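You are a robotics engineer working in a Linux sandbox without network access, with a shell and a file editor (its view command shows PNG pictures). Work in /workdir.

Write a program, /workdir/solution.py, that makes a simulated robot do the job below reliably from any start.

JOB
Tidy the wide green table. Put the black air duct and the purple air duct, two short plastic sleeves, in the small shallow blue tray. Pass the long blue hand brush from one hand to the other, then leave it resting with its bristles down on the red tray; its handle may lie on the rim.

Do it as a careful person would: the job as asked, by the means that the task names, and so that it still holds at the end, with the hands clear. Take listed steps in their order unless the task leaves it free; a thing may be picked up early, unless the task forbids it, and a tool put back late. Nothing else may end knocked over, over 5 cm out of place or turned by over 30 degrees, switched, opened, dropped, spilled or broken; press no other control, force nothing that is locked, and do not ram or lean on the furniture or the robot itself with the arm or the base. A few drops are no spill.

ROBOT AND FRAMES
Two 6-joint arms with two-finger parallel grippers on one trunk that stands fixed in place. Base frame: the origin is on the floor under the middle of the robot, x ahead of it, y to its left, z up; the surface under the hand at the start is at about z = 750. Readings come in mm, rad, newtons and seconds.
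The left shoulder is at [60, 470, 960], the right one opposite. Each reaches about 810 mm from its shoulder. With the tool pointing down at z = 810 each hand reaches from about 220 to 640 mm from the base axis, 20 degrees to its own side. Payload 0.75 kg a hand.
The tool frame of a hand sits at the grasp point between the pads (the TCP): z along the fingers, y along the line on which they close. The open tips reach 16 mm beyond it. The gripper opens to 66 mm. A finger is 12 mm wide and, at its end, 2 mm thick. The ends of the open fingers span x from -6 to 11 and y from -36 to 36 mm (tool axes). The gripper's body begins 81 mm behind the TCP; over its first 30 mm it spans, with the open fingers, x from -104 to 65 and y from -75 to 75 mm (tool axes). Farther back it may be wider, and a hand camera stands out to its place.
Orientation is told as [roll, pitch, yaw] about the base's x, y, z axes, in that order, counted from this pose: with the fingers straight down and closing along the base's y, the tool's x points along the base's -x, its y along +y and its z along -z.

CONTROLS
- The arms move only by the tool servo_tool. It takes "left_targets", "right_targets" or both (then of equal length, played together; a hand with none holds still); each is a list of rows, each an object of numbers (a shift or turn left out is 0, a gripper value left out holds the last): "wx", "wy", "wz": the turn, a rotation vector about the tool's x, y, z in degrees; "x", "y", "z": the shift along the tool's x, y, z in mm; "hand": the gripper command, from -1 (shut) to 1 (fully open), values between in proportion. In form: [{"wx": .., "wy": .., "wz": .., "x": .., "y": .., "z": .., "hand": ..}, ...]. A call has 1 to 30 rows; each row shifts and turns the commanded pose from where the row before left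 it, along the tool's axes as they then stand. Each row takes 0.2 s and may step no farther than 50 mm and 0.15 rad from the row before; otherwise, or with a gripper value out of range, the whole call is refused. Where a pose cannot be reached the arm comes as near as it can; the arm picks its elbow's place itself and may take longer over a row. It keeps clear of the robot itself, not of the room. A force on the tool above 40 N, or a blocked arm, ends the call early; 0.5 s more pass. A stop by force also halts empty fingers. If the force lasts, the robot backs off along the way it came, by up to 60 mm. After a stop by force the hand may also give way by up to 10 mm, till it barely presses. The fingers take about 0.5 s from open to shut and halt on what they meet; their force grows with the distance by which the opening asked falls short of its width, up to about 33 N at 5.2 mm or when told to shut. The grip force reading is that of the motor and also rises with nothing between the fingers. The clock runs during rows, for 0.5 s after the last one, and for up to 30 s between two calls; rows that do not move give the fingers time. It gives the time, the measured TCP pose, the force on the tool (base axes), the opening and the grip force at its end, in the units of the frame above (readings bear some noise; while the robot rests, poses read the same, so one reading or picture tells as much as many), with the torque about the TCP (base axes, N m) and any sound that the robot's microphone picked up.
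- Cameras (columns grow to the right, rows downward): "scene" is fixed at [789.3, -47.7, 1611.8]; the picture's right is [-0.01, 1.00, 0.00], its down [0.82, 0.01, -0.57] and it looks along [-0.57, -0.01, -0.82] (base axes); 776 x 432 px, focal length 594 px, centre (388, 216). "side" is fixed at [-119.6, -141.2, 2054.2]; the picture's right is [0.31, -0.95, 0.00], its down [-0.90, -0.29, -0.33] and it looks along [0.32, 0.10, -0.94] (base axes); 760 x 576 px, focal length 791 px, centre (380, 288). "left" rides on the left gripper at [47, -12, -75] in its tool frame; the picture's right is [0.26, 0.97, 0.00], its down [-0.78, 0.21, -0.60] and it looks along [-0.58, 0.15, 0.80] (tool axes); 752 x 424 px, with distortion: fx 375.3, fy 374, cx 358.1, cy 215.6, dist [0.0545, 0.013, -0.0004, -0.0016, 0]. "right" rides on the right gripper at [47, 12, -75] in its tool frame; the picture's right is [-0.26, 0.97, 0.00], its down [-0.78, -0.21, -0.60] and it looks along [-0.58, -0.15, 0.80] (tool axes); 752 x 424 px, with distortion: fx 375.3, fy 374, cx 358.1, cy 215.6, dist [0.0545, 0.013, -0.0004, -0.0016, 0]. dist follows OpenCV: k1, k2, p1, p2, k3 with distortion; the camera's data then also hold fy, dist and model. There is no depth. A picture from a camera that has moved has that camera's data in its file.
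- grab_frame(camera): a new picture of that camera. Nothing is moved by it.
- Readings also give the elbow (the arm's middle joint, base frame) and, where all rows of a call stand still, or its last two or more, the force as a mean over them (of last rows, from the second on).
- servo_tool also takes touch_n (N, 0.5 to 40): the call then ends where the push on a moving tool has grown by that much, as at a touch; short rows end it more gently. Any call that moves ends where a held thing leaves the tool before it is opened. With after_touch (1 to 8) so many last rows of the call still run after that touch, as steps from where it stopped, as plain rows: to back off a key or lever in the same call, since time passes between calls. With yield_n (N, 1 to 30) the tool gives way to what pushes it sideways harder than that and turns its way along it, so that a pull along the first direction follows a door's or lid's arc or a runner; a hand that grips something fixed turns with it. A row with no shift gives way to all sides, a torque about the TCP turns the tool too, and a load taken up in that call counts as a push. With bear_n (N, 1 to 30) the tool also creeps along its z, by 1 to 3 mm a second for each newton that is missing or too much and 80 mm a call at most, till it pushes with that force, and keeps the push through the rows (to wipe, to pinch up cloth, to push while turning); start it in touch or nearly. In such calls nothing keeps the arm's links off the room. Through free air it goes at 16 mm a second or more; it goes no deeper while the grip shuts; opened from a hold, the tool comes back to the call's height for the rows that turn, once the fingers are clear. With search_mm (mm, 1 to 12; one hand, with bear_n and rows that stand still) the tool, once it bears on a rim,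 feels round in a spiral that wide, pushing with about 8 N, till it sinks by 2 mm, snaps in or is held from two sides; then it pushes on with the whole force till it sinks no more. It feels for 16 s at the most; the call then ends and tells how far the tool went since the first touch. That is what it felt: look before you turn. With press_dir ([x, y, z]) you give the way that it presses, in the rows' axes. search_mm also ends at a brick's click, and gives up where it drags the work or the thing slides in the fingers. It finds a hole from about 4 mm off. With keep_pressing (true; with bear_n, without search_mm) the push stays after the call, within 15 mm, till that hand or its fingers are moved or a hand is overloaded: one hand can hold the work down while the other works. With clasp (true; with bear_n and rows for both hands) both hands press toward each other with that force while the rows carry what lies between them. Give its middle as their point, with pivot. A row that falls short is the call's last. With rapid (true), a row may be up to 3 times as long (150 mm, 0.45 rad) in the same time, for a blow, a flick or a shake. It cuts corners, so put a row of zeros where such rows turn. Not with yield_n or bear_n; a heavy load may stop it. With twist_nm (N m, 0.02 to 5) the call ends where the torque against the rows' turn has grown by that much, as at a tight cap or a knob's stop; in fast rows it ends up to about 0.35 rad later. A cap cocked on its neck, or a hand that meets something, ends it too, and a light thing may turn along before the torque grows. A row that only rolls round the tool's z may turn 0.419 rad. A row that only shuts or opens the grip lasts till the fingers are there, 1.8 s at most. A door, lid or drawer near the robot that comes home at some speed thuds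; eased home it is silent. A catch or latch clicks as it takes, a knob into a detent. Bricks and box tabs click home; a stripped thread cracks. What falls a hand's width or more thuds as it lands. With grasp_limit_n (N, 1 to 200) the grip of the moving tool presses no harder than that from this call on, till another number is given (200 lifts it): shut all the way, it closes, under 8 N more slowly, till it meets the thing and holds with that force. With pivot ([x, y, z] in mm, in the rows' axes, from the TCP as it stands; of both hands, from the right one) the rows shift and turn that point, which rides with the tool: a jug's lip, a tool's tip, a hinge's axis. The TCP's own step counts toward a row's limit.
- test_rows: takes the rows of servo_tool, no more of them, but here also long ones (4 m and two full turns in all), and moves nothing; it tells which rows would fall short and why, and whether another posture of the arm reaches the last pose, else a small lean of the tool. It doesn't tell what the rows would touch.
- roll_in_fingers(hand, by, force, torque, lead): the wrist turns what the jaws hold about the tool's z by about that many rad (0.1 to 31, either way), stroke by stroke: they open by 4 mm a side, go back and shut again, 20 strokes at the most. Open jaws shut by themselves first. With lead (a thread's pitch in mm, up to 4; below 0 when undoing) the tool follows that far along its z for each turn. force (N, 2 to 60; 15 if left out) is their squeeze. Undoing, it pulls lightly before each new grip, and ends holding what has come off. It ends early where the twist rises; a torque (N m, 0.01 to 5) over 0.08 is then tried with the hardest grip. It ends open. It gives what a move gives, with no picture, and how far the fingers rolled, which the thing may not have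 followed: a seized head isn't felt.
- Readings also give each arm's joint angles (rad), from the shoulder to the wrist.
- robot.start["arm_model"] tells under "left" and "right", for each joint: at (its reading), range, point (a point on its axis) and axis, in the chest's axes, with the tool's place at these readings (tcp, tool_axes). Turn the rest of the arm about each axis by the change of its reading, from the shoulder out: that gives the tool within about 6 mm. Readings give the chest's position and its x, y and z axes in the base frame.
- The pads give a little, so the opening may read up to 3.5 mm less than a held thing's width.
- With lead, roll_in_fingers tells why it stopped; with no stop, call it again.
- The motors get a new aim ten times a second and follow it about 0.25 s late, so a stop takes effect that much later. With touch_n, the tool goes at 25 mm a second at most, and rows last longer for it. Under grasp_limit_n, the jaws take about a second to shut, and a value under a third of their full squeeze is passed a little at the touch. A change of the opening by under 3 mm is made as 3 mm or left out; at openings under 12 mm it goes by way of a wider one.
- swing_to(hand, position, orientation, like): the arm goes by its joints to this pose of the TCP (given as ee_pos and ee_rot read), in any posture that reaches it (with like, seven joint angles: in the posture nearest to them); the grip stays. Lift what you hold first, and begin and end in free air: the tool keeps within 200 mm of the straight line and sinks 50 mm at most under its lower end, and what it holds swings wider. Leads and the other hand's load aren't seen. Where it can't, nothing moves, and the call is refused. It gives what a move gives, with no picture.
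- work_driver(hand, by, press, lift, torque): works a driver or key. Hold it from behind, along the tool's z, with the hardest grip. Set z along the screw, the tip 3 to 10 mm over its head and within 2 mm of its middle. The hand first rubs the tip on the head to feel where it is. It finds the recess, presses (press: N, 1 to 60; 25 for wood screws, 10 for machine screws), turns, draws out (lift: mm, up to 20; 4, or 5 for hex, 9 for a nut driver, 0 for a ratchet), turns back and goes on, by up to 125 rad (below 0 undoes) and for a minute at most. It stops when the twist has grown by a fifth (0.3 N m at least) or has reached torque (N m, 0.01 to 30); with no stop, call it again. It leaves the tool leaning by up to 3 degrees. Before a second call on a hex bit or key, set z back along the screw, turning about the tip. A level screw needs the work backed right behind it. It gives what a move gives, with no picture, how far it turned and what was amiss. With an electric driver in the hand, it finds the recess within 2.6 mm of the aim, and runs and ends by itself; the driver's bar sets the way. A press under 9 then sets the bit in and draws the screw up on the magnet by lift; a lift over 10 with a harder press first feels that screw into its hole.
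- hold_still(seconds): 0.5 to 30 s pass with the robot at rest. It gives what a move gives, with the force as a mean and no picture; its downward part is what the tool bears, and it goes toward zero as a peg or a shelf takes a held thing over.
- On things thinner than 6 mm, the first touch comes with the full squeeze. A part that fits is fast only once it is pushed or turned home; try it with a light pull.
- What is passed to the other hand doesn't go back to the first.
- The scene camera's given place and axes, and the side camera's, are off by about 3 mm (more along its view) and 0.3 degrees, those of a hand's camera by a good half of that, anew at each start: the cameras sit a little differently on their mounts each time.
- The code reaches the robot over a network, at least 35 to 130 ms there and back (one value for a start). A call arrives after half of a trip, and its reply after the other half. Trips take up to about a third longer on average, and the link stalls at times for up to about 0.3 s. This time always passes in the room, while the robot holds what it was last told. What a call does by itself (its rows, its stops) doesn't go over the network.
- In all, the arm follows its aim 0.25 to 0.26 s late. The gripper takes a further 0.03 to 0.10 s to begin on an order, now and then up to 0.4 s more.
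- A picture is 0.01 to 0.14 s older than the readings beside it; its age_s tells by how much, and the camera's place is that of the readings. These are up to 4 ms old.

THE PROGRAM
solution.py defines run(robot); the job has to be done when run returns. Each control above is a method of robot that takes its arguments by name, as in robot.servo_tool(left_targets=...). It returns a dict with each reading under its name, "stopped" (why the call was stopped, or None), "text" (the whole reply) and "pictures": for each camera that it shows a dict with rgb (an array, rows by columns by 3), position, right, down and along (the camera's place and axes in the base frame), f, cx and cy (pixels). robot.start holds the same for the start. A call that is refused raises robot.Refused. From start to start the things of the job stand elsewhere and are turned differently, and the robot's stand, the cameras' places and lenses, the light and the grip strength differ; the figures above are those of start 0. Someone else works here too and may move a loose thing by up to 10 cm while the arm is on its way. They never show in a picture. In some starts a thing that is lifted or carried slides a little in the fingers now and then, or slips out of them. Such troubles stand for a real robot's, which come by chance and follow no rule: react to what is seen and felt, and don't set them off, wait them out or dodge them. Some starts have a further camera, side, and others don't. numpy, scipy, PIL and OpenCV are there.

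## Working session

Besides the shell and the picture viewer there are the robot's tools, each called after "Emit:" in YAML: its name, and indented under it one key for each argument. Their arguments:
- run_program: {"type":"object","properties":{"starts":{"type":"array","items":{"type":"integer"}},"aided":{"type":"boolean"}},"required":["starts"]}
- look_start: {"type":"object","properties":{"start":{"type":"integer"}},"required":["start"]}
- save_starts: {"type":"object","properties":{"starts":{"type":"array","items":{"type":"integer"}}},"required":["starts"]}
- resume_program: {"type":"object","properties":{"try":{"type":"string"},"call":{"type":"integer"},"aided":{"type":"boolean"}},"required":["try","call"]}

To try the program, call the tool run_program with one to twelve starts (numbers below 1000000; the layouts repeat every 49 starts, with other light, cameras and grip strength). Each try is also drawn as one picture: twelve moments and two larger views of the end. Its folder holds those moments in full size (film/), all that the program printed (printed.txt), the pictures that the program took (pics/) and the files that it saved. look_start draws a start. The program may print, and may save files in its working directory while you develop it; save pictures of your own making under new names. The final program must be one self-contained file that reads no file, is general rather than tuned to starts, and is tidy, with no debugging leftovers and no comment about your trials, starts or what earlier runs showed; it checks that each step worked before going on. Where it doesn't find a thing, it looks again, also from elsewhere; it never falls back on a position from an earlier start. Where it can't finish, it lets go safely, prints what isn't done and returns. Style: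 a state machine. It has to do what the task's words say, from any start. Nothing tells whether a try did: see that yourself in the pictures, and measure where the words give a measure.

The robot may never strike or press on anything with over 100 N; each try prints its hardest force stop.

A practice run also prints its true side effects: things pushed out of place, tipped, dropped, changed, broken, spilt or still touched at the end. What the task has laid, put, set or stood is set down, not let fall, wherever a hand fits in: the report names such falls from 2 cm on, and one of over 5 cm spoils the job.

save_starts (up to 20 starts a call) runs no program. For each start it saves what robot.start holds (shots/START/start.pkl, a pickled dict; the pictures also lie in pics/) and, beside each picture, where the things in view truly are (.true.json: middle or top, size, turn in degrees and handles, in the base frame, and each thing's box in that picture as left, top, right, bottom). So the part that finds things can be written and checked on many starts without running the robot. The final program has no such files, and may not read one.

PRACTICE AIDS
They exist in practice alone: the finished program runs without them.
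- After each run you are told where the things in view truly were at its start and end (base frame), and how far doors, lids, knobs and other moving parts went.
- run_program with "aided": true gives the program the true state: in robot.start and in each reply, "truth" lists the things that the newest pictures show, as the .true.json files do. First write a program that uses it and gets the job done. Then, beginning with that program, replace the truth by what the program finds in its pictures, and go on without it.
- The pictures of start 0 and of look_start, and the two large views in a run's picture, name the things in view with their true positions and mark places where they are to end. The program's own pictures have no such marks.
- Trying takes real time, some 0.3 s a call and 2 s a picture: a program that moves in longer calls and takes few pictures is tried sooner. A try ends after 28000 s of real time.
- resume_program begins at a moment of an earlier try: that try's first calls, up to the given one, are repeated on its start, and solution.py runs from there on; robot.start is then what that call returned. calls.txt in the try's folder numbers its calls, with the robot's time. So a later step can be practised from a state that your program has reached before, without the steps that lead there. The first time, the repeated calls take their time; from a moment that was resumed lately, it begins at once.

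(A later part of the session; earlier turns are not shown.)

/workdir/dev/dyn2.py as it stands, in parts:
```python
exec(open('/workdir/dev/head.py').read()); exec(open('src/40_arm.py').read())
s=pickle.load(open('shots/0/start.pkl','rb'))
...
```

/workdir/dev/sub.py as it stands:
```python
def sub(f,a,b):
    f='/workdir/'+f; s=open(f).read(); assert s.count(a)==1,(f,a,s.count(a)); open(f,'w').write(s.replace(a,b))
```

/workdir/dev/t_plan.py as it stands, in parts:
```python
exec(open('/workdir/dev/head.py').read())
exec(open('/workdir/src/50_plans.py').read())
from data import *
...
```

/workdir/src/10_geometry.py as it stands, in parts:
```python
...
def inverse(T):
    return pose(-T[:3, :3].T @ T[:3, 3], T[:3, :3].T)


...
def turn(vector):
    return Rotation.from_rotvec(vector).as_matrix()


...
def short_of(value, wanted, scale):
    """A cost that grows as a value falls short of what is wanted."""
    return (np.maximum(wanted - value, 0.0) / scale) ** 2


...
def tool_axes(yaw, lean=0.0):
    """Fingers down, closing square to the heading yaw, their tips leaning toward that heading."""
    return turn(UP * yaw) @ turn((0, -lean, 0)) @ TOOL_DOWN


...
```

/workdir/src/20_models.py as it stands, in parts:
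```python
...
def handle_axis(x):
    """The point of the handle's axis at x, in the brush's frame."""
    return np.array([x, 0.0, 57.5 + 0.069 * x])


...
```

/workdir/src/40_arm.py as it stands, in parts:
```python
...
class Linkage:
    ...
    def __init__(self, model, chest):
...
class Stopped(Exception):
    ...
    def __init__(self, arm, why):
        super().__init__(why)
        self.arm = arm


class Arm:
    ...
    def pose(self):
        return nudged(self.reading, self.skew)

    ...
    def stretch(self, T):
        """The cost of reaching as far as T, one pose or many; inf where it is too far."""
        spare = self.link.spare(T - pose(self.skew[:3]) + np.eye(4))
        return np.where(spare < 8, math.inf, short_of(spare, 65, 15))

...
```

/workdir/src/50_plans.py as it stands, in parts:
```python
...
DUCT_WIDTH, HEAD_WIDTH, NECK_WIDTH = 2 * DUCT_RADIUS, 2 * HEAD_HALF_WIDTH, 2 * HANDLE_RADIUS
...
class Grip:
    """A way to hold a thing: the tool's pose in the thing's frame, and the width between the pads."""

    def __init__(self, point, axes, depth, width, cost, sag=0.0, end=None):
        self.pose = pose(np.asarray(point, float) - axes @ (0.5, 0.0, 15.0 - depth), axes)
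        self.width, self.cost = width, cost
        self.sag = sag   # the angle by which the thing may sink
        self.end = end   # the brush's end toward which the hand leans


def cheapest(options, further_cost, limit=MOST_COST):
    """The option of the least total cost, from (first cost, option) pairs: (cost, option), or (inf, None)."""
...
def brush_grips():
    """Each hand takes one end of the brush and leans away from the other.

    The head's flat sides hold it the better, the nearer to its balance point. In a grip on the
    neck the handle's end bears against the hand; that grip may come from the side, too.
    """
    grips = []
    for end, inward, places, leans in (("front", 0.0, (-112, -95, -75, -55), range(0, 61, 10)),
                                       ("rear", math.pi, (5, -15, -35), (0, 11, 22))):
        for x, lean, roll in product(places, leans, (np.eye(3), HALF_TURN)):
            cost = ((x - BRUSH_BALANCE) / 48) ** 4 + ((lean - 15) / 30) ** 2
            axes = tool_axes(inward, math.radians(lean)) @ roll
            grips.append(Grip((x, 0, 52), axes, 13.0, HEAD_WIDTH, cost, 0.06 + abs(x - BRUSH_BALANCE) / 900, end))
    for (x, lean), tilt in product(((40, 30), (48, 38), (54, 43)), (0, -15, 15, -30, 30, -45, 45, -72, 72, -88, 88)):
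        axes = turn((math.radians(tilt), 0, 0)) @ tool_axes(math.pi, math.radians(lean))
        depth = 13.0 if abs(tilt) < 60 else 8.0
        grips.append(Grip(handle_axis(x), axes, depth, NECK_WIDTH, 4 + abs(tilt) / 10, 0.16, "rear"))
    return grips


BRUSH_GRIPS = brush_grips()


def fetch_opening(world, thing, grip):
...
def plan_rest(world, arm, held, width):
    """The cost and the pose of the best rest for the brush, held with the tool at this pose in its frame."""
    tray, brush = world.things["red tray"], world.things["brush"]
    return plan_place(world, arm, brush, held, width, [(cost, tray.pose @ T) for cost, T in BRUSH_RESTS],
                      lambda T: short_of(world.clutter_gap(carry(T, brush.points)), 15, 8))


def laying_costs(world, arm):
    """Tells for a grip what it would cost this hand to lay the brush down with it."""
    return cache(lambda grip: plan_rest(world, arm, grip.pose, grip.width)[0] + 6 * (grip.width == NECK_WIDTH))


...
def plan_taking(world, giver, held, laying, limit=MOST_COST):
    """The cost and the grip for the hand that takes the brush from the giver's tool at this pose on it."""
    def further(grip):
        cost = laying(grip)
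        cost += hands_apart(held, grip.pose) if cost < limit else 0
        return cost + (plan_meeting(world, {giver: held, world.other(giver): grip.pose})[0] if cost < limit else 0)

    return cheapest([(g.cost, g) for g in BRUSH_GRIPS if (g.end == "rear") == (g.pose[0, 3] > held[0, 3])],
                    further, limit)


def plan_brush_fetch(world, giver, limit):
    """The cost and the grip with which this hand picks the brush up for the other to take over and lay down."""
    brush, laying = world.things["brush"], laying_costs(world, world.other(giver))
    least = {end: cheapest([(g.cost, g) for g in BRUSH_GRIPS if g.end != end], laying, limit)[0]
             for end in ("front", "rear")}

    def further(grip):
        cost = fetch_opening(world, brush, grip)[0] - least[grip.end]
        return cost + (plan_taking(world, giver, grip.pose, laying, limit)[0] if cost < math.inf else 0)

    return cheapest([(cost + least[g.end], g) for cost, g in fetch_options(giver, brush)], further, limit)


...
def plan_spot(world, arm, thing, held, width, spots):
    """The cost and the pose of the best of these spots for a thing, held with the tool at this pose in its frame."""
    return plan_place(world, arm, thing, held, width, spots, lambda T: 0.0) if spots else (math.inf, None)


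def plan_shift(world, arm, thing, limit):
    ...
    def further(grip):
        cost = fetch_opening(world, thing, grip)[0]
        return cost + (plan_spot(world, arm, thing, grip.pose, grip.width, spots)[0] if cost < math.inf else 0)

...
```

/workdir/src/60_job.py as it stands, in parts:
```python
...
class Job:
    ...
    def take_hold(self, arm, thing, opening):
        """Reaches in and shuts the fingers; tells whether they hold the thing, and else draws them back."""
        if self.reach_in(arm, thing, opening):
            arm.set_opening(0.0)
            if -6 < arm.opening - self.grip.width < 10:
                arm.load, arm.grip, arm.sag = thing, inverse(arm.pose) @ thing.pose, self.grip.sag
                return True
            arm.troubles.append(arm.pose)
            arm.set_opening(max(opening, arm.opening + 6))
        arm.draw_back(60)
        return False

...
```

Emit:
run_program:
  starts: [9,5,40,32]
  aided: true

```text
start 9: the program ran to its end; ended at 135 s after 100 calls; force stops 0; side effects: none; picture: runs/016_start9/film.png
truly, at the start (base frame, mm): air duct middle [321.0, 138.0, 763.0], turned -169.0 degrees; blue tray middle [360.0, 272.0, 764.0], turned 0.0 degrees; air duct middle [438.0, -68.0, 763.0], turned 33.0 degrees; hand brush middle [266.0, -191.0, 789.0], turned -78.0 degrees; red reject tray middle [425.0, -250.0, 785.0], turned -90.0 degrees; fan power button middle [520.0, -114.0, 773.0], slid to -0.0 (shut 0.0, open 2.0); fan power button middle [526.0, 145.0, 773.0], slid to -0.0 (shut 0.0, open 2.0); fan housing middle [539.0, -120.0, 774.0], turned -95.0 degrees; fan housing middle [545.0, 141.0, 774.0], turned -90.0 degrees; battery cell middle [545.0, 97.0, 768.0], turned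 -90.0 degrees; trim ring middle [550.0, -358.0, 816.0], turned -90.0 degrees; handle cover middle [548.0, 286.0, 760.0], turned -6.0 degrees; air duct middle [550.0, -356.0, 799.0], turned -90.0 degrees; impeller middle [550.0, -356.0, 797.0], turned -90.0 degrees; handle cover middle [551.0, 286.0, 754.0], turned -3.0 degrees; impeller middle [622.0, 205.0, 789.0], turned -90.0 degrees
truly, at the end (base frame, mm): air duct middle [395.0, 273.0, 767.0], turned -172.0 degrees; blue tray middle [357.0, 272.0, 764.0], turned 0.0 degrees; air duct middle [327.0, 266.0, 767.0], turned -179.0 degrees; hand brush middle [424.0, -206.0, 803.0], turned -94.0 degrees; red reject tray middle [425.0, -250.0, 785.0], turned -90.0 degrees; trim ring middle [550.0, -358.0, 816.0], turned -90.0 degrees; air duct middle [550.0, -356.0, 799.0], turned -90.0 degrees; fan power button middle [531.0, -406.0, 773.0], slid to -0.0 (shut 0.0, open 2.0); impeller middle [550.0, -356.0, 797.0], turned -90.0 degrees; handle cover middle [550.0, -447.0, 781.0], turned -90.0 degrees; hand fan middle [550.0, -410.0, 774.0], turned -90.0 degrees; handle cover middle [548.0, 286.0, 760.0], turned -6.0 degrees; handle cover middle [554.0, 288.0, 757.0], turned 7.0 degrees; handle cover middle [548.0, 288.0, 751.0], turned 4.0 degrees; handle cover middle [551.0, 286.0, 754.0], turned -3.0 degrees; trim ring middle [645.0, -358.0, 816.0], turned -90.0 degrees
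truly, parts that move: fan power button slides from 0 (shut) to 2 (open) mm: -0 at the start, -0 to -0 on the way, -0 at the end; motor shaft turns from 0 (shut) to 360 (open) degrees: 0 at the start, 0 to 0 on the way, 0 at the end; cell spring slides from 0 (shut) to 3 (open) mm: 1.3 at the start, -0 to 1.3 on the way, -0 at the end
surv appr pick stow veri appr pick stow veri appr pick pres(l49r38Nr15) take lay(r-56f20F) veri chec
The job is done.

start 5: the program ran to its end; ended at 164 s after 110 calls; force stops 0; side effects: none; picture: runs/016_start5/film.png
truly, at the start (base frame, mm): air duct middle [345.0, 121.0, 763.0], turned -7.0 degrees; blue tray middle [429.0, 209.0, 764.0], turned 0.0 degrees; air duct middle [479.0, 77.0, 763.0], turned -90.0 degrees; hand brush middle [317.0, -207.0, 789.0], turned -103.0 degrees; red reject tray middle [475.0, -300.0, 785.0], turned -90.0 degrees; fan power button middle [576.0, 95.0, 773.0], slid to -0.0 (shut 0.0, open 2.0); fan housing middle [595.0, 90.0, 774.0], turned -90.0 degrees; battery cell middle [595.0, 47.0, 768.0], turned -90.0 degrees; motor lead middle [624.0, 161.0, 789.0]; handle cover middle [598.0, 236.0, 760.0], turned -6.0 degrees; handle cover middle [601.0, 236.0, 754.0], turned -3.0 degrees; handle cover middle [598.0, 238.0, 751.0], turned 4.0 degrees; handle cover middle [604.0, 238.0, 757.0], turned 7.0 degrees; fan power button middle [570.0, -165.0, 773.0], slid to -0.0 (shut 0.0, open 2.0); impeller middle [672.0, 155.0, 789.0], turned -90.0 degrees; fan housing middle [589.0, -170.0, 774.0], turned -95.0 degrees
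truly, at the end (base frame, mm): air duct middle [461.0, 209.0, 767.0], turned -6.0 degrees; blue tray middle [428.0, 209.0, 764.0], turned 0.0 degrees; air duct middle [395.0, 208.0, 767.0], turned -163.0 degrees; hand brush middle [478.0, -260.0, 802.0], turned -88.0 degrees; red reject tray middle [475.0, -300.0, 785.0], turned -90.0 degrees; trim ring middle [600.0, -409.0, 816.0], turned -90.0 degrees; air duct middle [600.0, -406.0, 799.0], turned -90.0 degrees; impeller middle [600.0, -406.0, 797.0], turned -90.0 degrees; fan power button middle [581.0, -456.0, 773.0], slid to -0.0 (shut 0.0, open 2.0); hand fan middle [600.0, -461.0, 774.0], turned -90.0 degrees; handle cover middle [600.0, -497.0, 781.0], turned -90.0 degrees; handle cover middle [598.0, 236.0, 760.0], turned -6.0 degrees; handle cover middle [598.0, 238.0, 751.0], turned 4.0 degrees; handle cover middle [604.0, 238.0, 757.0], turned 7.0 degrees; handle cover middle [601.0, 236.0, 754.0], turned -3.0 degrees; trim ring middle [695.0, -408.0, 816.0], turned -90.0 degrees
truly, parts that move: fan power button slides from 0 (shut) to 2 (open) mm: -0 at the start, -0 to -0 on the way, -0 at the end; motor shaft turns from 0 (shut) to 360 (open) degrees: 0 at the start, 0 to 0 on the way, 0 at the end
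surv appr pick stow veri appr pick stow veri appr pick pres(l55r43Nr-15) take lay(r-56f10F) veri chec
The job is done.

start 40: the program ran to its end; ended at 164 s after 116 calls; force stops 0; side effects: none; picture: runs/016_start40/film.png
truly, at the start (base frame, mm): air duct middle [216.0, 78.0, 763.0], turned -71.0 degrees; blue tray middle [335.0, 211.0, 764.0], turned 90.0 degrees; air duct middle [361.0, 73.0, 763.0], turned 67.0 degrees; hand brush middle [210.0, -139.0, 789.0], turned -90.0 degrees; red reject tray middle [325.0, -200.0, 785.0], turned -90.0 degrees; fan power button middle [426.0, 195.0, 773.0], slid to -0.0 (shut 0.0, open 2.0); battery cell middle [445.0, 147.0, 768.0], turned -90.0 degrees; cell spring middle [445.0, 113.0, 763.0], slid to 1.3 (shut 0.0, open 3.0); fan housing middle [445.0, 191.0, 774.0], turned -90.0 degrees; motor lead middle [473.0, 261.0, 789.0]; fan power button middle [420.0, -64.0, 773.0], slid to -0.0 (shut 0.0, open 2.0); fan housing middle [439.0, -70.0, 774.0], turned -95.0 degrees; air duct middle [520.0, 150.0, 763.0], turned -90.0 degrees; trim ring middle [450.0, -308.0, 816.0], turned -90.0 degrees; impeller middle [522.0, 255.0, 789.0], turned -90.0 degrees; air duct middle [450.0, -306.0, 799.0], turned -90.0 degrees
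truly, at the end (base frame, mm): air duct middle [338.0, 244.0, 767.0], turned -111.0 degrees; blue tray middle [337.0, 210.0, 764.0], turned 89.0 degrees; air duct middle [336.0, 178.0, 767.0], turned 81.0 degrees; hand brush middle [337.0, -251.0, 802.0], turned 85.0 degrees; red reject tray middle [333.0, -208.0, 785.0], turned -91.0 degrees; trim ring middle [450.0, -308.0, 816.0], turned -90.0 degrees; handle cover middle [450.0, -397.0, 781.0], turned -90.0 degrees; fan power button middle [431.0, -356.0, 773.0], slid to -0.0 (shut 0.0, open 2.0); air duct middle [450.0, -306.0, 799.0], turned -90.0 degrees; impeller middle [450.0, -306.0, 797.0], turned -90.0 degrees; hand fan middle [450.0, -360.0, 774.0], turned -90.0 degrees; handle cover middle [448.0, 336.0, 760.0], turned -6.0 degrees; handle cover middle [454.0, 338.0, 757.0], turned 7.0 degrees; handle cover middle [451.0, 336.0, 754.0], turned -3.0 degrees; handle cover middle [448.0, 338.0, 751.0], turned 4.0 degrees; trim ring middle [545.0, -308.0, 816.0], turned -90.0 degrees
truly, parts that move: fan power button slides from 0 (shut) to 2 (open) mm: -0 at the start, -0 to -0 on the way, -0 at the end; cell spring slides from 0 (shut) to 3 (open) mm: 1.3 at the start, -0 to 1.3 on the way, 1.3 at the end; motor shaft turns from 0 (shut) to 360 (open) degrees: 0 at the start, 0 to 0 on the way, 0 at the end
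surv appr pick stow veri appr pick stow veri appr pick pres(l49r38Nr15) take lay(r-56f20F) veri chec
The job is done.

start 32: the program ran to its end; ended at 220 s after 143 calls; force stops 18, the hardest at 40 N; side effects: none; picture: runs/016_start32/film.png
truly, at the start (base frame, mm): air duct middle [284.0, 70.0, 763.0], turned -14.0 degrees; blue tray middle [323.0, 171.0, 764.0], turned -172.0 degrees; air duct middle [327.0, -65.0, 763.0], turned -118.0 degrees; hand brush middle [212.0, -273.0, 789.0], turned 86.0 degrees; red reject tray middle [375.0, -250.0, 785.0], turned -90.0 degrees; fan power button middle [476.0, 145.0, 773.0], slid to -0.0 (shut 0.0, open 2.0); battery cell middle [495.0, 97.0, 768.0], turned -90.0 degrees; fan housing middle [495.0, 140.0, 774.0], turned -90.0 degrees; fan power button middle [470.0, -115.0, 773.0], slid to -0.0 (shut 0.0, open 2.0); fan housing middle [489.0, -120.0, 774.0], turned -95.0 degrees; trim ring middle [500.0, -358.0, 816.0], turned -90.0 degrees; air duct middle [500.0, -356.0, 799.0], turned -90.0 degrees; impeller middle [500.0, -356.0, 797.0], turned -90.0 degrees; air duct middle [570.0, 100.0, 763.0], turned -90.0 degrees; impeller middle [572.0, 205.0, 789.0], turned -90.0 degrees; motor shaft middle [572.0, -55.0, 780.0], turned to 0.0 degrees (shut 0.0, open 360.0)
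truly, at the end (base frame, mm): air duct middle [357.0, 175.0, 767.0], turned -19.0 degrees; blue tray middle [323.0, 171.0, 764.0], turned -171.0 degrees; air duct middle [291.0, 164.0, 767.0], turned -155.0 degrees; hand brush middle [357.0, -241.0, 809.0], turned 84.0 degrees; red reject tray middle [375.0, -265.0, 785.0], turned -88.0 degrees; trim ring middle [500.0, -358.0, 816.0], turned -90.0 degrees; air duct middle [500.0, -356.0, 799.0], turned -90.0 degrees; impeller middle [500.0, -356.0, 797.0], turned -90.0 degrees; fan power button middle [481.0, -406.0, 773.0], slid to -0.0 (shut 0.0, open 2.0); handle cover middle [500.0, -447.0, 781.0], turned -90.0 degrees; hand fan middle [500.0, -411.0, 774.0], turned -90.0 degrees; motor core middle [500.0, -353.0, 772.0], turned -90.0 degrees; handle cover middle [498.0, 286.0, 760.0], turned -6.0 degrees; handle cover middle [504.0, 288.0, 757.0], turned 7.0 degrees; handle cover middle [498.0, 288.0, 751.0], turned 4.0 degrees; handle cover middle [501.0, 286.0, 754.0], turned -3.0 degrees
truly, parts that move: fan power button slides from 0 (shut) to 2 (open) mm: -0 at the start, -0 to -0 on the way, -0 at the end; motor shaft turns from 0 (shut) to 360 (open) degrees: 0 at the start, 0 to 0 on the way, 0 at the end; cell spring slides from 0 (shut) to 3 (open) mm: -0 at the start, -0 to -0 on the way, -0 at the end
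surv appr pick appr pick stow veri appr pick stow veri appr pick pres(r41r30Nr-30) take lay(l-97f40F) reco lay(l-97f40F) reco lay(l-97f40F) reco reco reco reco reco reco reco lay(l-97f40F) reco reco lay(l-97f40F) reco reco lay(l-97f40F) reco put_ reco put_ reco put_ reco put_ reco put_ chec
[ 92 138.1] STOP servo_tool stopped in row 1 (left hand): the force on the tool passed its limit at 40 N (the readings are from after the stop); the commanded pose is now the measured one | time_s: 13
[ 95 142.0] STOP servo_tool stopped in row 1 (left hand): the force on the tool passed its limit at 40 N (the readings are from after the stop); the commanded pose is now the measured one | time_s: 14
[ 98 146.1] STOP servo_tool stopped in row 1 (left hand): the force on the tool passed its limit at 40 N (the readings are from after the stop); the commanded pose is now the measured one | time_s: 14
[100 148.9] STOP servo_tool stopped in row 3 (left hand): the force on the tool passed its limit at 40 N (the readings are from after the stop); the commanded pose is now the measured one | time_s: 14
[102 151.8] STOP servo_tool stopped in row 3 (left hand): the force on the tool passed its limit at 40 N (the readings are from after the stop); the commanded pose is now the measured one | time_s: 15
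Not done: brush
```

```bash
cd /workdir; sed -n '/== approach brush/,$p' runs/016_start32/log.txt | cut -c1-330 | head -90
```

```text
[ 56  71.6] == approach brush left l20 open 56.7 66.1
[ 56  71.6] plans left:43.6 -113f20F;
[ 56  71.6] plans right:37.0 41r30Nr-30;
[ 56  71.6] route left room 40 from [301,224,872] to [340,400,980] 10
[ 57  89.8] route right room 35 from [339,-399,981] to [251,-368,887] 9
[ 59  92.9] pic 22  r[251,-368,887]sk[1,-3,0][2,-2,3] rede[1,-2,0]62/65 blue[1,-1,-0]94/98 brue[-1,-3,0]p-0r0(p0t0)112/114 pure[2,-2,-0]18/18
[ 59  92.9] == pick brush right 41r30Nr-30 open 56.7 66.1
[ 62  96.1] pic 23  r[226,-336,844]sk[1,-4,-0][2,-2,3] rede[0,-1,0]27/29 blue[1,-0,-0]68/76 brue[-1,-3,-0]p-0r0(p0t0)116/117 pure[2,-2,-0]14/14
[ 64  98.0] pic 24  r[219,-330,831]sk[1,-5,-0][2,-2,3] rede[0,-1,0]27/28 blue[1,-0,-0]66/74 brue[-1,-4,-0]p-0r0(p0t0)116/116 pure[2,-1,0]15/16
[ 66 100.3] pic 25  r[211,-318,812]sk[1,-6,-1][2,-2,3] rede[0,-2,0]18/18 blue[1,0,-0]37/46 brue[-1,-3,-0]p0r0(p0t0)103/103 pure[2,-1,0]15/17
[ 68 103.0] == choose brush right 41r30Nr-30 open 56.7 28.0
[ 68 103.0] == present brush right 41r30Nr-30 open 56.7 28.0
[ 68 103.0] route right room 19 from [211,-317,926] to [343,-144,926] 10
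[ 72 113.0] pic 26  r[343,-145,907]sk[1,-6,-1][2,-2,3] rede[0,-1,0]7/14? blue[1,0,-0]6/7? brue[14,1,0]p8r-1(p10t32)19/28
[ 74 113.0] pic 27 held
[ 74 113.0] pic 28 scene rede[1,-1,0]125/141 blue[0,-1,-0]56/64 pure[2,-0,0]8/11? blake[1,-2,3]0/0?
[ 74 113.0] pic 29 side rede[0,-2,0]82/84 blue[2,-0,-0]78/88 pure[2,-1,0]7/7? blake[1,-2,3]0/0?
[ 74 113.0] == take_over brush right -97f40F open 56.7 21.3
[ 74 113.0] route left room 40 from [339,403,976] to [332,27,992] 14
[ 76 117.9] pic 30  l[334,27,996]sk[-2,-4,1][-0,0,0] rede[1,-1,0]31/42 blue[2,-1,-0]29/29 brue[7,-2,-4]p10r-1(p10t32)84/84
[ 78 120.2] pic 31  l[320,19,899]sk[-2,-4,1][-0,0,0] rede[1,-1,0]7/7? brue[7,-2,-5]p10r-1(p10t33)49/49
[ 80 121.7] pic 32  l[321,8,887]sk[-2,-4,1][-0,0,0] rede[1,-1,0]7/7? brue[8,-2,-3]p11r-1(p10t33)48/49
[ 82 123.3] pic 33  l[321,-12,870]sk[-2,-4,1][-0,0,0] rede[1,-1,0]9/9? brue[8,-1,-2]p13r-1(p10t33)48/51
[ 85 127.3] route right room 13 from [364,-169,950] to [340,-400,980] 9
[ 87 131.6] pic 34  l[321,-14,868]sk[-2,-4,1][-0,0,0] rede[1,-1,0]10/10? brue[7,-1,-2]p11r-1(p10t32)40/44
[ 89 131.6] pic 35 held brue[7,0,-7]p8r-1(p9t32)87/102
[ 89 131.6] pic 36 scene rede[1,-1,0]117/143 blue[2,-1,-0]58/62 blake[1,-2,3]0/0?
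[ 89 131.6] pic 37 side rede[-0,-1,0]137/143 blue[3,-0,-0]36/37 pure[2,-1,0]3/3? blake[1,-2,3]0/0?
[ 89 131.6] == choose brush left -97f40F open 38.5 43.4
[ 89 131.6] == lay brush left -97f40F open 38.5 43.4
[ 89 131.6] route left room 17 from [321,-14,898] to [357,-194,898] 8
[ 92 138.1] STOP servo_tool stopped in row 1 (left hand): the force on the tool passed its limit at 40 N (the readings are from after the stop); the commanded pose is now the measured one | time_s: 138.1 / left_ee_pos: [356.0, -189.0, 884.5] / left_ee_rot: [0.002, 0.805, 1.801] / left_ft_force: [6.8, -12.0, 0.0] / left_torque: [
[ 92 138.1] == recover brush left -97f40F open 38.5 43.4
[ 94 140.9] == choose brush left -97f40F open 38.5 43.4
[ 94 140.9] == lay brush left -97f40F open 38.5 43.4
[ 94 140.9] route left room 16 from [354,-194,896] to [357,-194,894] 1
[ 95 142.0] STOP servo_tool stopped in row 1 (left hand): the force on the tool passed its limit at 40 N (the readings are from after the stop); the commanded pose is now the measured one | time_s: 142.0 / left_ee_pos: [357.1, -189.0, 889.4] / left_ee_rot: [0.0, 0.806, 1.809] / left_ft_force: [-5.2, 10.6, -3.6] / left_torque: [-
[ 95 142.0] == recover brush left -97f40F open 38.5 43.4
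[ 97 145.1] == choose brush left -97f40F open 38.5 43.4
[ 97 145.1] == lay brush left -97f40F open 38.5 43.4
[ 97 145.1] route left room 16 from [353,-193,901] to [357,-194,894] 1
[ 98 146.1] STOP servo_tool stopped in row 1 (left hand): the force on the tool passed its limit at 40 N (the readings are from after the stop); the commanded pose is now the measured one | time_s: 146.1 / left_ee_pos: [355.3, -188.2, 898.1] / left_ee_rot: [0.005, 0.79, 1.803] / left_ft_force: [-12.7, 24.5, -4.8] / left_torque: 
[ 98 146.1] == recover brush left -97f40F open 38.5 43.4
[100 148.9] STOP servo_tool stopped in row 3 (left hand): the force on the tool passed its limit at 40 N (the readings are from after the stop); the commanded pose is now the measured one | time_s: 148.9 / left_ee_pos: [356.4, -187.7, 899.0] / left_ee_rot: [-0.002, 0.789, 1.803] / left_ft_force: [4.7, -8.9, 2.1] / left_torque: [
[100 148.9] == recover brush left -97f40F open 38.5 43.4
[102 151.8] STOP servo_tool stopped in row 3 (left hand): the force on the tool passed its limit at 40 N (the readings are from after the stop); the commanded pose is now the measured one | time_s: 151.8 / left_ee_pos: [355.8, -186.7, 898.9] / left_ee_rot: [-0.002, 0.782, 1.801] / left_ft_force: [5.2, -11.0, 0.9] / left_torque: 
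[102 151.8] == recover brush left -97f40F open 38.5 43.4
[104 155.1] STOP servo_tool stopped in row 3 (left hand): the force on the tool passed its limit at 40 N (the readings are from after the stop); the commanded pose is now the measured one | time_s: 155.1 / left_ee_pos: [355.7, -184.7, 900.2] / left_ee_rot: [0.003, 0.768, 1.812] / left_ft_force: [4.9, -9.6, 1.5] / left_torque: [0
[104 155.1] == recover brush left -97f40F open 38.5 43.4
[106 158.0] STOP servo_tool stopped in row 3 (left hand): the force on the tool passed its limit at 40 N (the readings are from after the stop); the commanded pose is now the measured one | time_s: 158.0 / left_ee_pos: [354.8, -182.8, 898.9] / left_ee_rot: [0.003, 0.758, 1.812] / left_ft_force: [5.9, -11.1, 0.5] / left_torque: [
[106 158.0] == recover brush left -97f40F open 38.5 43.4
[108 160.9] STOP servo_tool stopped in row 3 (left hand): the force on the tool passed its limit at 40 N (the readings are from after the stop); the commanded pose is now the measured one | time_s: 160.9 / left_ee_pos: [354.1, -182.0, 899.9] / left_ee_rot: [0.003, 0.752, 1.81] / left_ft_force: [5.6, -9.9, 1.9] / left_torque: [0.
[108 160.9] == recover brush left -97f40F open 38.5 43.4
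[110 163.8] STOP servo_tool stopped in row 3 (left hand): the force on the tool passed its limit at 40 N (the readings are from after the stop); the commanded pose is now the measured one | time_s: 163.8 / left_ee_pos: [353.2, -180.5, 894.5] / left_ee_rot: [0.007, 0.744, 1.813] / left_ft_force: [6.0, -10.8, 1.4] / left_torque: [
[110 163.8] == recover brush left -97f40F open 38.5 43.4
[112 166.8] == choose brush left -97f40F open 38.5 43.4
[112 166.8] == lay brush left -97f40F open 38.5 43.4
[112 166.8] route left room 16 from [349,-184,903] to [357,-194,894] 1
[113 167.8] STOP servo_tool stopped in row 2 (left hand): the force on the tool passed its limit at 40 N (the readings are from after the stop); the commanded pose is now the measured one | time_s: 167.8 / left_ee_pos: [352.3, -179.6, 899.6] / left_ee_rot: [0.009, 0.735, 1.81] / left_ft_force: [-12.2, 24.0, -4.0] / left_torque: 
[113 167.8] == recover brush left -97f40F open 38.5 43.4
[115 171.1] STOP servo_tool stopped in row 3 (left hand): the force on the tool passed its limit at 40 N (the readings are from after the stop); the commanded pose is now the measured one | time_s: 171.1 / left_ee_pos: [352.5, -180.2, 913.0] / left_ee_rot: [0.009, 0.735, 1.815] / left_ft_force: [5.7, -11.9, 0.9] / left_torque: [
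[115 171.1] == recover brush left -97f40F open 38.5 43.4
[117 174.1] == choose brush left -97f40F open 38.5 43.4
[117 174.1] == lay brush left -97f40F open 38.5 43.4
[117 174.1] route left room 16 from [349,-184,925] to [357,-194,894] 2
[118 175.1] STOP servo_tool stopped in row 2 (left hand): the force on the tool passed its limit at 40 N (the readings are from after the stop); the commanded pose is now the measured one | time_s: 175.1 / left_ee_pos: [351.3, -180.9, 914.5] / left_ee_rot: [0.01, 0.74, 1.805] / left_ft_force: [-9.4, 18.8, -6.0] / left_torque: [-
[118 175.1] == recover brush left -97f40F open 38.5 43.4
[120 178.3] STOP servo_tool stopped in row 3 (left hand): the force on the tool passed its limit at 40 N (the readings are from after the stop); the commanded pose is now the measured one | time_s: 178.3 / left_ee_pos: [353.4, -180.5, 933.0] / left_ee_rot: [0.003, 0.74, 1.814] / left_ft_force: [6.2, -10.9, 2.4] / left_torque: [0
[120 178.3] == recover brush left -97f40F open 38.5 43.4
[122 180.9] == choose brush left -97f40F open 38.5 43.4
[122 180.9] == lay brush left -97f40F open 38.5 43.4
[122 180.9] route left room 16 from [353,-185,950] to [357,-194,894] 3
[123 182.1] STOP servo_tool stopped in row 3 (left hand): the force on the tool passed its limit at 40 N (the readings are from after the stop); the commanded pose is now the measured one | time_s: 182.1 / left_ee_pos: [352.3, -183.4, 934.6] / left_ee_rot: [-0.002, 0.764, 1.798] / left_ft_force: [-12.8, 24.4, -5.0] / left_torque
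[123 182.1] == recover brush left -97f40F open 38.5 43.4
[125 184.8] == choose brush left -97f40F open 38.5 43.4
[125 184.8] == put_aside brush left -97f40F open 38.5 43.4
[125 184.8] route left room 14 from [351,-187,950] to [349,60,881] 11
[126 187.8] STOP servo_tool stopped in row 3 (left hand): the force on the tool passed its limit at 40 N (the readings are from after the stop); the commanded pose is now the measured one | time_s: 187.8 / left_ee_pos: [349.7, -172.9, 913.6] / left_ee_rot: [0.01, 0.715, 1.771] / left_ft_force: [-10.4, 20.1, -4.9] / left_torque: 
[126 187.8] == recover brush left -97f40F open 38.5 43.4
[128 190.7] == choose brush left -97f40F open 38.5 43.4
[128 190.7] == put_aside brush left -97f40F open 38.5 43.4
[128 190.7] route left room 13 from [348,-178,934] to [349,60,881] 11
[129 193.2] STOP servo_tool stopped in row 2 (left hand): the force on the tool passed its limit at 40 N (the readings are from after the stop); the commanded pose is now the measured one | time_s: 193.2 / left_ee_pos: [349.0, -171.4, 924.9] / left_ee_rot: [0.007, 0.709, 1.763] / left_ft_force: [-7.1, 13.6, -5.5] / left_torque: 
[129 193.2] == recover brush left -97f40F open 38.1 43.4
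[131 196.0] lag left [-3,-4,44,12,-32,-13] [-3,-4,8,8,-8,-8] [-1,-1,-1,-1,1,1]
[131 196.0] == choose brush left -97f40F open 36.0 43.4
[131 196.0] == put_aside brush left -97f40F open 36.0 43.4
[131 196.0] route left room 15 from [347,-178,958] to [349,60,881] 11
[132 198.8] STOP servo_tool stopped in row 3 (left hand): the force on the tool passed its limit at 40 N (the readings are from after the stop); the commanded pose is now the measured one | time_s: 198.8 / left_ee_pos: [346.4, -163.4, 921.1] / left_ee_rot: [0.01, 0.682, 1.731] / left_ft_force: [-9.5, 15.9, -5.2] / left_torque: [
[132 198.8] == recover brush left -97f40F open 33.9 43.4
```

View /workdir/runs/016_start32/film.png

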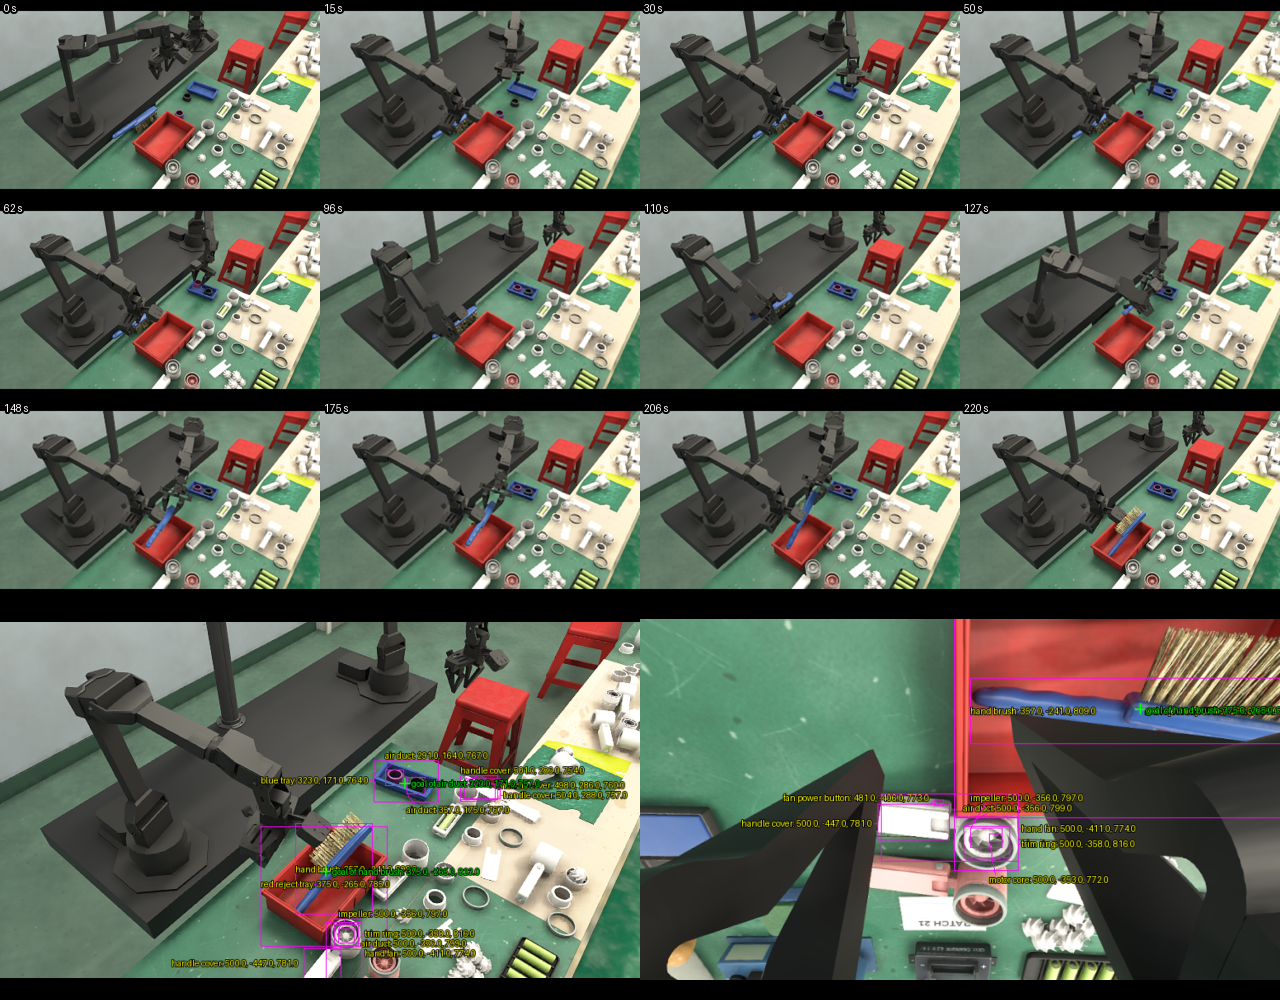

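```bash
cd /workdir; for s in 9 5 40; do echo "--- $s"; sed -n '/== pick brush/,$p' runs/016_start$s/log.txt | grep -E "==|bru" | sed -E 's/(blue|pure|blake)\[[^ ]* ?//g' | cut -c1-170 | head -40; done
```

```text
--- 9
[ 52  80.7] == pick brush left 49r38Nr15 open 58.9 66.1
[ 55  83.5] pic 21  l[259,-115,842]sk[-6,2,-4][2,-0,1] rede[-1,-3,0]78/79 brue[-2,-1,-0]p-0r0(p-0t0)120/120
[ 59  86.4] pic 22  l[258,-127,830]sk[-6,1,-5][2,0,1] rede[-1,-2,0]73/73 brue[-1,-2,-0]p0r0(p-0t0)107/107
[ 61  88.1] pic 23  l[256,-143,813]sk[-6,1,-5][1,-0,1] rede[-2,-2,0]56/56 brue[-1,-2,-0]p0r0(p-0t0)69/70
[ 63  90.6] == choose brush left 49r38Nr15 open 21.7 66.1
[ 63  90.6] == present brush left 49r38Nr15 open 21.7 66.1
[ 67  97.7] pic 24  l[388,-9,909]sk[-6,1,-5][1,-0,1] rede[-2,-2,0]5/5? brue[0,-3,-0]p2r1(p2t15)36/40
[ 69  97.7] pic 25 held brue[1,1,-1]p4r1(p2t15)105/106
[ 69  97.7] == take_over brush left -56f20F open 21.7 66.1
[ 71 102.7] pic 28  r[385,-97,1011]sk[-4,1,1][0,1,-3] rede[-1,-2,0]44/44 brue[-0,0,1]p2r1(p2t15)86/95
[ 74 105.6] pic 29  r[390,-128,936]sk[-4,0,-0][1,1,-3] rede[-2,-1,0]36/37 brue[-3,0,-1]p2r1(p2t16)64/67
[ 76 107.2] pic 30  r[385,-124,916]sk[-3,-0,-0][1,1,-3] rede[-2,-1,0]28/28 brue[-3,-1,-2]p3r1(p2t16)63/66
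[ 78 108.8] pic 31  r[383,-114,891]sk[-3,-0,-0][1,1,-3] rede[-2,-0,0]4/4? brue[-3,-1,-3]p3r1(p2t16)53/53
[ 83 115.6] pic 32  r[381,-114,887]sk[-3,-0,-0][1,1,-3] brue[-3,-1,-2]p3r1(p2t16)43/43
[ 85 115.6] pic 33 held brue[-2,1,-7]p1r2(p2t16)117/129
[ 85 115.6] == choose brush right -56f20F open 43.3 36.9
[ 85 115.6] == lay brush right -56f20F open 43.3 36.9
[ 89 119.7] pic 36 held brue[-3,1,-7]p6r0(p6t15)116/122
[ 90 119.7] pic 39  r[427,-263,908]sk[-1,1,3][2,1,-3] rede[-3,-1,0]24/24 brue[-2,0,2]p7r-1(p6t15)44/44
[ 95 128.2] == verify brush right -56f20F open 43.3 50.9
[ 97 129.3] pic 40  r[423,-251,940]sk[-1,1,2][1,1,-3] rede[-3,-1,0]50/50 brue[-4,-0,1]p5r0(p4t4)93/93
[ 97 129.3] == choose brush right -56f20F open 43.3 50.9
[ 97 129.3] == check brush right -56f20F open 43.3 50.9
[100 134.9] pic 41 scene rede[-3,-1,0]141/162 brue[-4,1,1]p5r0(p4t4)0/0? 
[100 134.9] pic 42 side rede[-3,-1,0]131/140 brue[-4,1,1]p5r0(p4t4)0/0? 
--- 5
[ 54  74.5] == pick brush left 55r43Nr-15 open 56.1 65.9
[ 57  77.3] pic 21  l[323,-126,841]sk[-1,-3,1][-0,-4,-4] rede[-2,-1,-0]52/58 brue[-3,-1,-0]p-0r0(p0t0)117/117
[ 60  79.8] pic 22  l[325,-136,831]sk[-2,-4,2][0,-4,-4] rede[-2,-1,-0]38/45 brue[-3,-0,-0]p-0r0(p0t0)98/98
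[ 62  81.6] pic 23  l[325,-152,814]sk[-2,-3,3][0,-4,-3] rede[-2,-1,-0]9/9? brue[-2,-1,-0]p-0r0(p0t0)51/56
[ 64  84.1] == choose brush left 55r43Nr-15 open 21.6 65.9
[ 64  84.1] == present brush left 55r43Nr-15 open 21.6 65.9
[ 68  91.7] pic 24  l[437,-52,908]sk[-2,-2,2][1,-4,-3] rede[-2,-1,-0]15/15 brue[-7,4,1]p3r-0(p4t14)19/19
[ 70  91.7] pic 25 held brue[-7,1,1]p5r-0(p4t14)89/89
[ 70  91.7] == take_over brush left -56f10F open 21.6 65.9
[ 72  98.5] pic 28  r[438,-138,1004]sk[-0,-3,0][-2,1,2] rede[-2,-1,-0]94/98 brue[-3,-1,1]p4r0(p4t14)83/86
[ 75 101.6] pic 29  r[442,-174,932]sk[-1,-2,-1][-2,1,2] rede[-2,-2,-0]54/57 brue[-3,-2,-2]p4r0(p4t14)65/67
[ 80 105.9] pic 30  r[441,-172,911]sk[-1,-2,-1][-2,1,2] rede[-2,-2,-0]48/50 brue[-3,-3,-3]p5r-0(p4t14)65/69
[ 84 109.3] pic 31  r[442,-167,885]sk[-1,-2,-1][-2,1,2] rede[-2,-2,-0]22/23 brue[-2,-7,-2]p6r-0(p4t14)63/63
[ 90 117.8] pic 32  r[442,-173,883]sk[-1,-2,-1][-2,1,2] rede[-2,-2,-0]27/27 brue[-3,-5,-2]p5r-0(p4t14)39/39
[ 92 117.8] pic 33 held brue[-4,0,1]p6r-1(p4t14)108/109
[ 92 117.8] == choose brush right -56f10F open 43.5 35.0
[ 92 117.8] == lay brush right -56f10F open 43.5 35.0
[ 96 122.2] pic 36 held brue[-5,1,1]p5r-1(p4t13)112/113
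[ 97 122.2] pic 39  r[472,-319,899]sk[-3,0,0][-1,1,2] rede[-1,-3,-0]20/20 brue[-4,3,-3]p3r0(p3t13)36/36
[101 130.1] == verify brush right -56f10F open 43.5 49.0
[103 131.4] pic 40  r[473,-302,938]sk[-2,-0,-0][-1,1,2] rede[-1,-3,-0]49/49 brue[-0,-1,2]p5r1(p5t4)87/87
[103 131.4] == choose brush right -56f10F open 43.5 49.0
[103 131.4] == check brush right -56f10F open 43.5 49.0
[106 135.3] pic 41 scene rede[-2,-2,-0]159/165 brue[-0,-1,2]p5r1(p5t4)0/0? 
[106 135.3] pic 42 side rede[-2,-2,-0]122/126 brue[-0,-1,2]p5r1(p5t4)0/0? 
--- 40
[ 60  95.7] == pick brush left 49r38Nr15 open 66.0 66.0
[ 63  98.4] pic 22  l[219,-71,840]sk[-0,2,-7][1,-2,-4] rede[1,-1,0]75/82 brue[1,-6,0]p0r0(p0t0)119/120
[ 66 101.0] pic 23  l[216,-83,833]sk[-0,2,-8][1,-2,-4] rede[1,-2,0]51/59 brue[1,-6,-0]p0r0(p0t0)109/113
[ 70 104.2] pic 24  l[211,-98,814]sk[-1,1,-8][1,-2,-4] rede[-4,6,0]21/25 brue[0,-5,-0]p0r0(p0t0)66/69
[ 74 108.7] == choose brush left 49r38Nr15 open 21.9 66.0
[ 74 108.7] == present brush left 49r38Nr15 open 21.9 66.0
[ 78 115.6] pic 25  l[292,-0,908]sk[-1,1,-8][1,-2,-4] rede[-6,6,0]7/7? brue[5,0,-4]p5r1(p4t15)25/33
[ 80 115.6] pic 26 held brue[6,-3,3]p4r1(p5t15)105/107
[ 80 115.6] == take_over brush left -56f20F open 21.6 66.0
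[ 82 120.3] pic 29  r[290,-87,1012]sk[-3,4,0][2,1,2] rede[-6,6,0]39/46 brue[-3,2,-1]p6r0(p4t15)88/98
[ 85 123.5] pic 30  r[280,-117,929]sk[-3,5,4][2,1,2] rede[-5,5,0]40/45 brue[-3,2,2]p6r1(p4t15)62/65
[ 90 127.3] pic 31  r[281,-112,914]sk[-4,5,3][2,1,2] rede[-5,5,0]31/31 brue[-3,1,2]p6r1(p4t15)62/66
[ 93 129.8] pic 32  r[283,-99,890]sk[-4,5,3][2,1,2] rede[-5,5,0]14/14 brue[-2,0,3]p7r1(p5t15)52/52
[ 99 138.2] pic 33  r[281,-99,886]sk[-4,5,3][2,1,2] rede[-5,5,0]16/16 brue[-2,-1,3]p7r1(p4t15)45/45
[101 138.2] pic 34 held brue[-0,4,-2]p4r1(p4t15)110/116
[101 138.2] == choose brush right -56f20F open 43.7 37.0
[101 138.2] == lay brush right -56f20F open 43.7 37.0
[106 149.0] pic 37 held brue[-6,1,4]p6r0(p4t15)101/107
[107 149.0] pic 40  r[325,-188,900]sk[-7,5,-2][2,2,2] rede[-4,5,0]19/19 brue[-5,2,0]p6r-1(p4t15)43/44
[111 157.6] == verify brush right -56f20F open 43.7 51.1
[113 158.9] pic 41  r[330,-199,941]sk[-7,6,-3][2,1,2] rede[-4,5,0]52/52 brue[-3,4,1]p5r-0(p4t4)95/95
[113 158.9] == choose brush right -56f20F open 43.7 51.1
[113 158.9] == check brush right -56f20F open 43.7 51.1
[116 163.7] pic 42 scene rede[-4,3,0]129/163 brue[-3,4,2]p5r-0(p5t4)0/0? 
[116 163.7] pic 43 side rede[-3,2,0]151/159 brue[-3,4,2]p5r-0(p5t4)0/0? 
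```

```bash
cd /workdir; cat dev/sub.py; cat dev/t_plan.py; cat dev/head.py dev/data.py; cat > /tmp/p1.py <<'EOF'
import sys; sys.path.insert(0,'/workdir/dev')
from sub import sub
sub('src/40_arm.py', "return np.where(spare < 8, math.inf, short_of(spare, 65, 15))",
    "return np.where(spare < 20, math.inf, short_of(spare, 80, 22) ** 2)")
sub('src/50_plans.py', '''    def __init__(self, point, axes, depth, width, cost, sag=0.0, end=None):
        self.pose = pose(np.asarray(point, float) - axes @ (0.5, 0.0, 15.0 - depth), axes)
''', '''    def __init__(self, point, axes, depth, width, cost, sag=0.0, end=None, roll=0.0):
        self.held = pose(point, axes) @ pose((-0.5, 0.0, depth - 15.0))   # once the pads have squared the thing up
        self.pose = pose(point, turn((roll, 0, 0)) @ axes) @ pose((-0.5, 0.0, depth - 15.0))
''')
sub('src/50_plans.py', '''        axes = turn((math.radians(tilt), 0, 0)) @ tool_axes(math.pi, math.radians(lean))
        depth = 13.0 if abs(tilt) < 60 else 8.0
        grips.append(Grip(handle_axis(x), axes, depth, NECK_WIDTH, 4 + abs(tilt) / 10, 0.16, "rear"))
''', '''        square = 90 * round(tilt / 100)
        axes = turn((math.radians(square), 0, 0)) @ tool_axes(math.pi, math.radians(lean))
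        grips.append(Grip(handle_axis(x), axes, 8.0 if square else 13.0, NECK_WIDTH, 4 + abs(tilt) / 5, 0.16, "rear",
                          math.radians(tilt - square)))
''')
sub('src/50_plans.py', "plan_rest(world, arm, grip.pose, grip.width)[0] + 6", "plan_rest(world, arm, grip.held, grip.width)[0] + 6")
sub('src/50_plans.py', '''    return cheapest([(g.cost, g) for g in BRUSH_GRIPS if (g.end == "rear") == (g.pose[0, 3] > held[0, 3])],
''', '''    return cheapest([(g.cost, g) for g in TAKING_GRIPS if (g.end == "rear") == (g.pose[0, 3] > held[0, 3])],
''')
sub('src/50_plans.py', "BRUSH_GRIPS = brush_grips()\n", "BRUSH_GRIPS = brush_grips()\nTAKING_GRIPS = [g for g in BRUSH_GRIPS if abs(g.pose[2, 1]) < 0.01]\n")
sub('src/50_plans.py', "for g in BRUSH_GRIPS if g.end != end]", "for g in TAKING_GRIPS if g.end != end]")
sub('src/50_plans.py', "plan_taking(world, giver, grip.pose, laying, limit)", "plan_taking(world, giver, grip.held, laying, limit)")
sub('src/50_plans.py', "plan_spot(world, arm, thing, grip.pose, grip.width, spots)", "plan_spot(world, arm, thing, grip.held, grip.width, spots)")
sub('src/60_job.py', '''                arm.load, arm.grip, arm.sag = thing, inverse(arm.pose) @ thing.pose, self.grip.sag
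''', '''                thing.pose = thing.pose @ self.grip.pose @ inverse(self.grip.held)
                arm.load, arm.grip, arm.sag = thing, inverse(arm.pose) @ thing.pose, self.grip.sag
''')
EOF
python3 /tmp/p1.py && python3 build.py
```

```text
def sub(f,a,b):
    f='/workdir/'+f; s=open(f).read(); assert s.count(a)==1,(f,a,s.count(a)); open(f,'w').write(s.replace(a,b))
exec(open('/workdir/dev/head.py').read())
exec(open('/workdir/src/50_plans.py').read())
from data import *
World.debug=World.debug_seek=lambda *a:None
class R: pass
def desc(g): 
    if g is None: return 'None'
    z=g.pose[:3,2]; fl='F' if g.pose[0,0]*(1 if g.end=='front' else -1)>0 else 'N'
    return f"{g.pose[0,3]:.0f}{g.end[0]}{np.degrees(np.arcsin(abs(z[0]))):.0f}{fl}"+(f"r{np.degrees(np.arctan2(z[1],-z[2])):.0f}" if abs(z[1])>.01 else '')
def world_of(s):
    t=truth_of(s); r=R(); r.start=start_of(s); w=World(r)
    for n,k in (('red tray','red'),('blue tray','blue'),('brush','brush')): w.things[n].pose=standing(*t[k]['centre'][:2],np.radians(t[k]['yaw'])+np.pi)
    for n,a in zip(('black duct','purple duct'),(-33,33)): w.things[n].pose=w.things['blue tray'].pose@standing(a,0,0,4)
    return w
if __name__=='__main__':
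  for s in eval(sys.argv[1]):
    w=world_of(s); line=f'{s}: '; t0=time.time(); b=w.things['brush']
    for giver in w.arms.values():
        c,g=plan_brush_fetch(w,giver,MOST_COST); line+=f"{giver.side[0]} {c:.1f}"
        if g:
            tk=w.other(giver); _,g2=plan_taking(w,giver,g.pose,laying_costs(w,tk)); _,T=plan_rest(w,tk,g2.pose,g2.width); fc,o=fetch_opening(w,b,g)
            line+=f" {desc(g)} c{fc:.0f} sp{giver.link.spare(b.pose@g.pose):.0f}>{desc(g2)} sp{tk.link.spare(T@g2.pose):.0f} y{np.degrees(yaw_of(T)):.0f}"
        line+=' | '
    print(line,f'{time.time()-t0:.0f}s',flush=True)
import time, pickle, sys, glob
for f in sorted(glob.glob('/workdir/src/[0-4]*.py')): exec(compile(open(f).read(),f,'exec'))
np.set_printoptions(precision=2,suppress=True,linewidth=170)
sys.path.insert(0,'/workdir/dev')
from mont import mont
def draw(v,gs,scale=1):
    im=cv2.resize(v.rgb[:,:,::-1].astype(np.uint8),None,fx=scale,fy=scale,interpolation=cv2.INTER_CUBIC)
    for g in gs:
        l,at,n,_=v.outline(g.shape,g.pose,[b for o in gs if o is not g for b in o.bodies()])
        for p in at: cv2.circle(im,tuple(np.round(((p+.5)*scale-.5)*8).astype(int).tolist()),6,(0,255,255),-1,cv2.LINE_AA,3)
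    return im
import json, glob, pickle, numpy as np
def truth_of(s):
    th={}
    for f in glob.glob(f'/workdir/shots/{s}/pics/*.true.json'):
        for t in json.load(open(f))['things']:
            th.setdefault((t['name'],tuple(t['centre'])),t)
    out={'ducts':[]}
    for (n,c),t in th.items():
        if n=='hand brush': out['brush']=t
        elif n=='blue tray': out['blue']=t
        elif n=='red reject tray': out['red']=t
        elif n=='air duct' and t['tilt']==0 and c[0]<515: out['ducts'].append(t)
    return out
def start_of(s): return pickle.load(open(f'/workdir/shots/{s}/start.pkl','rb'))
1893 lines dev
```

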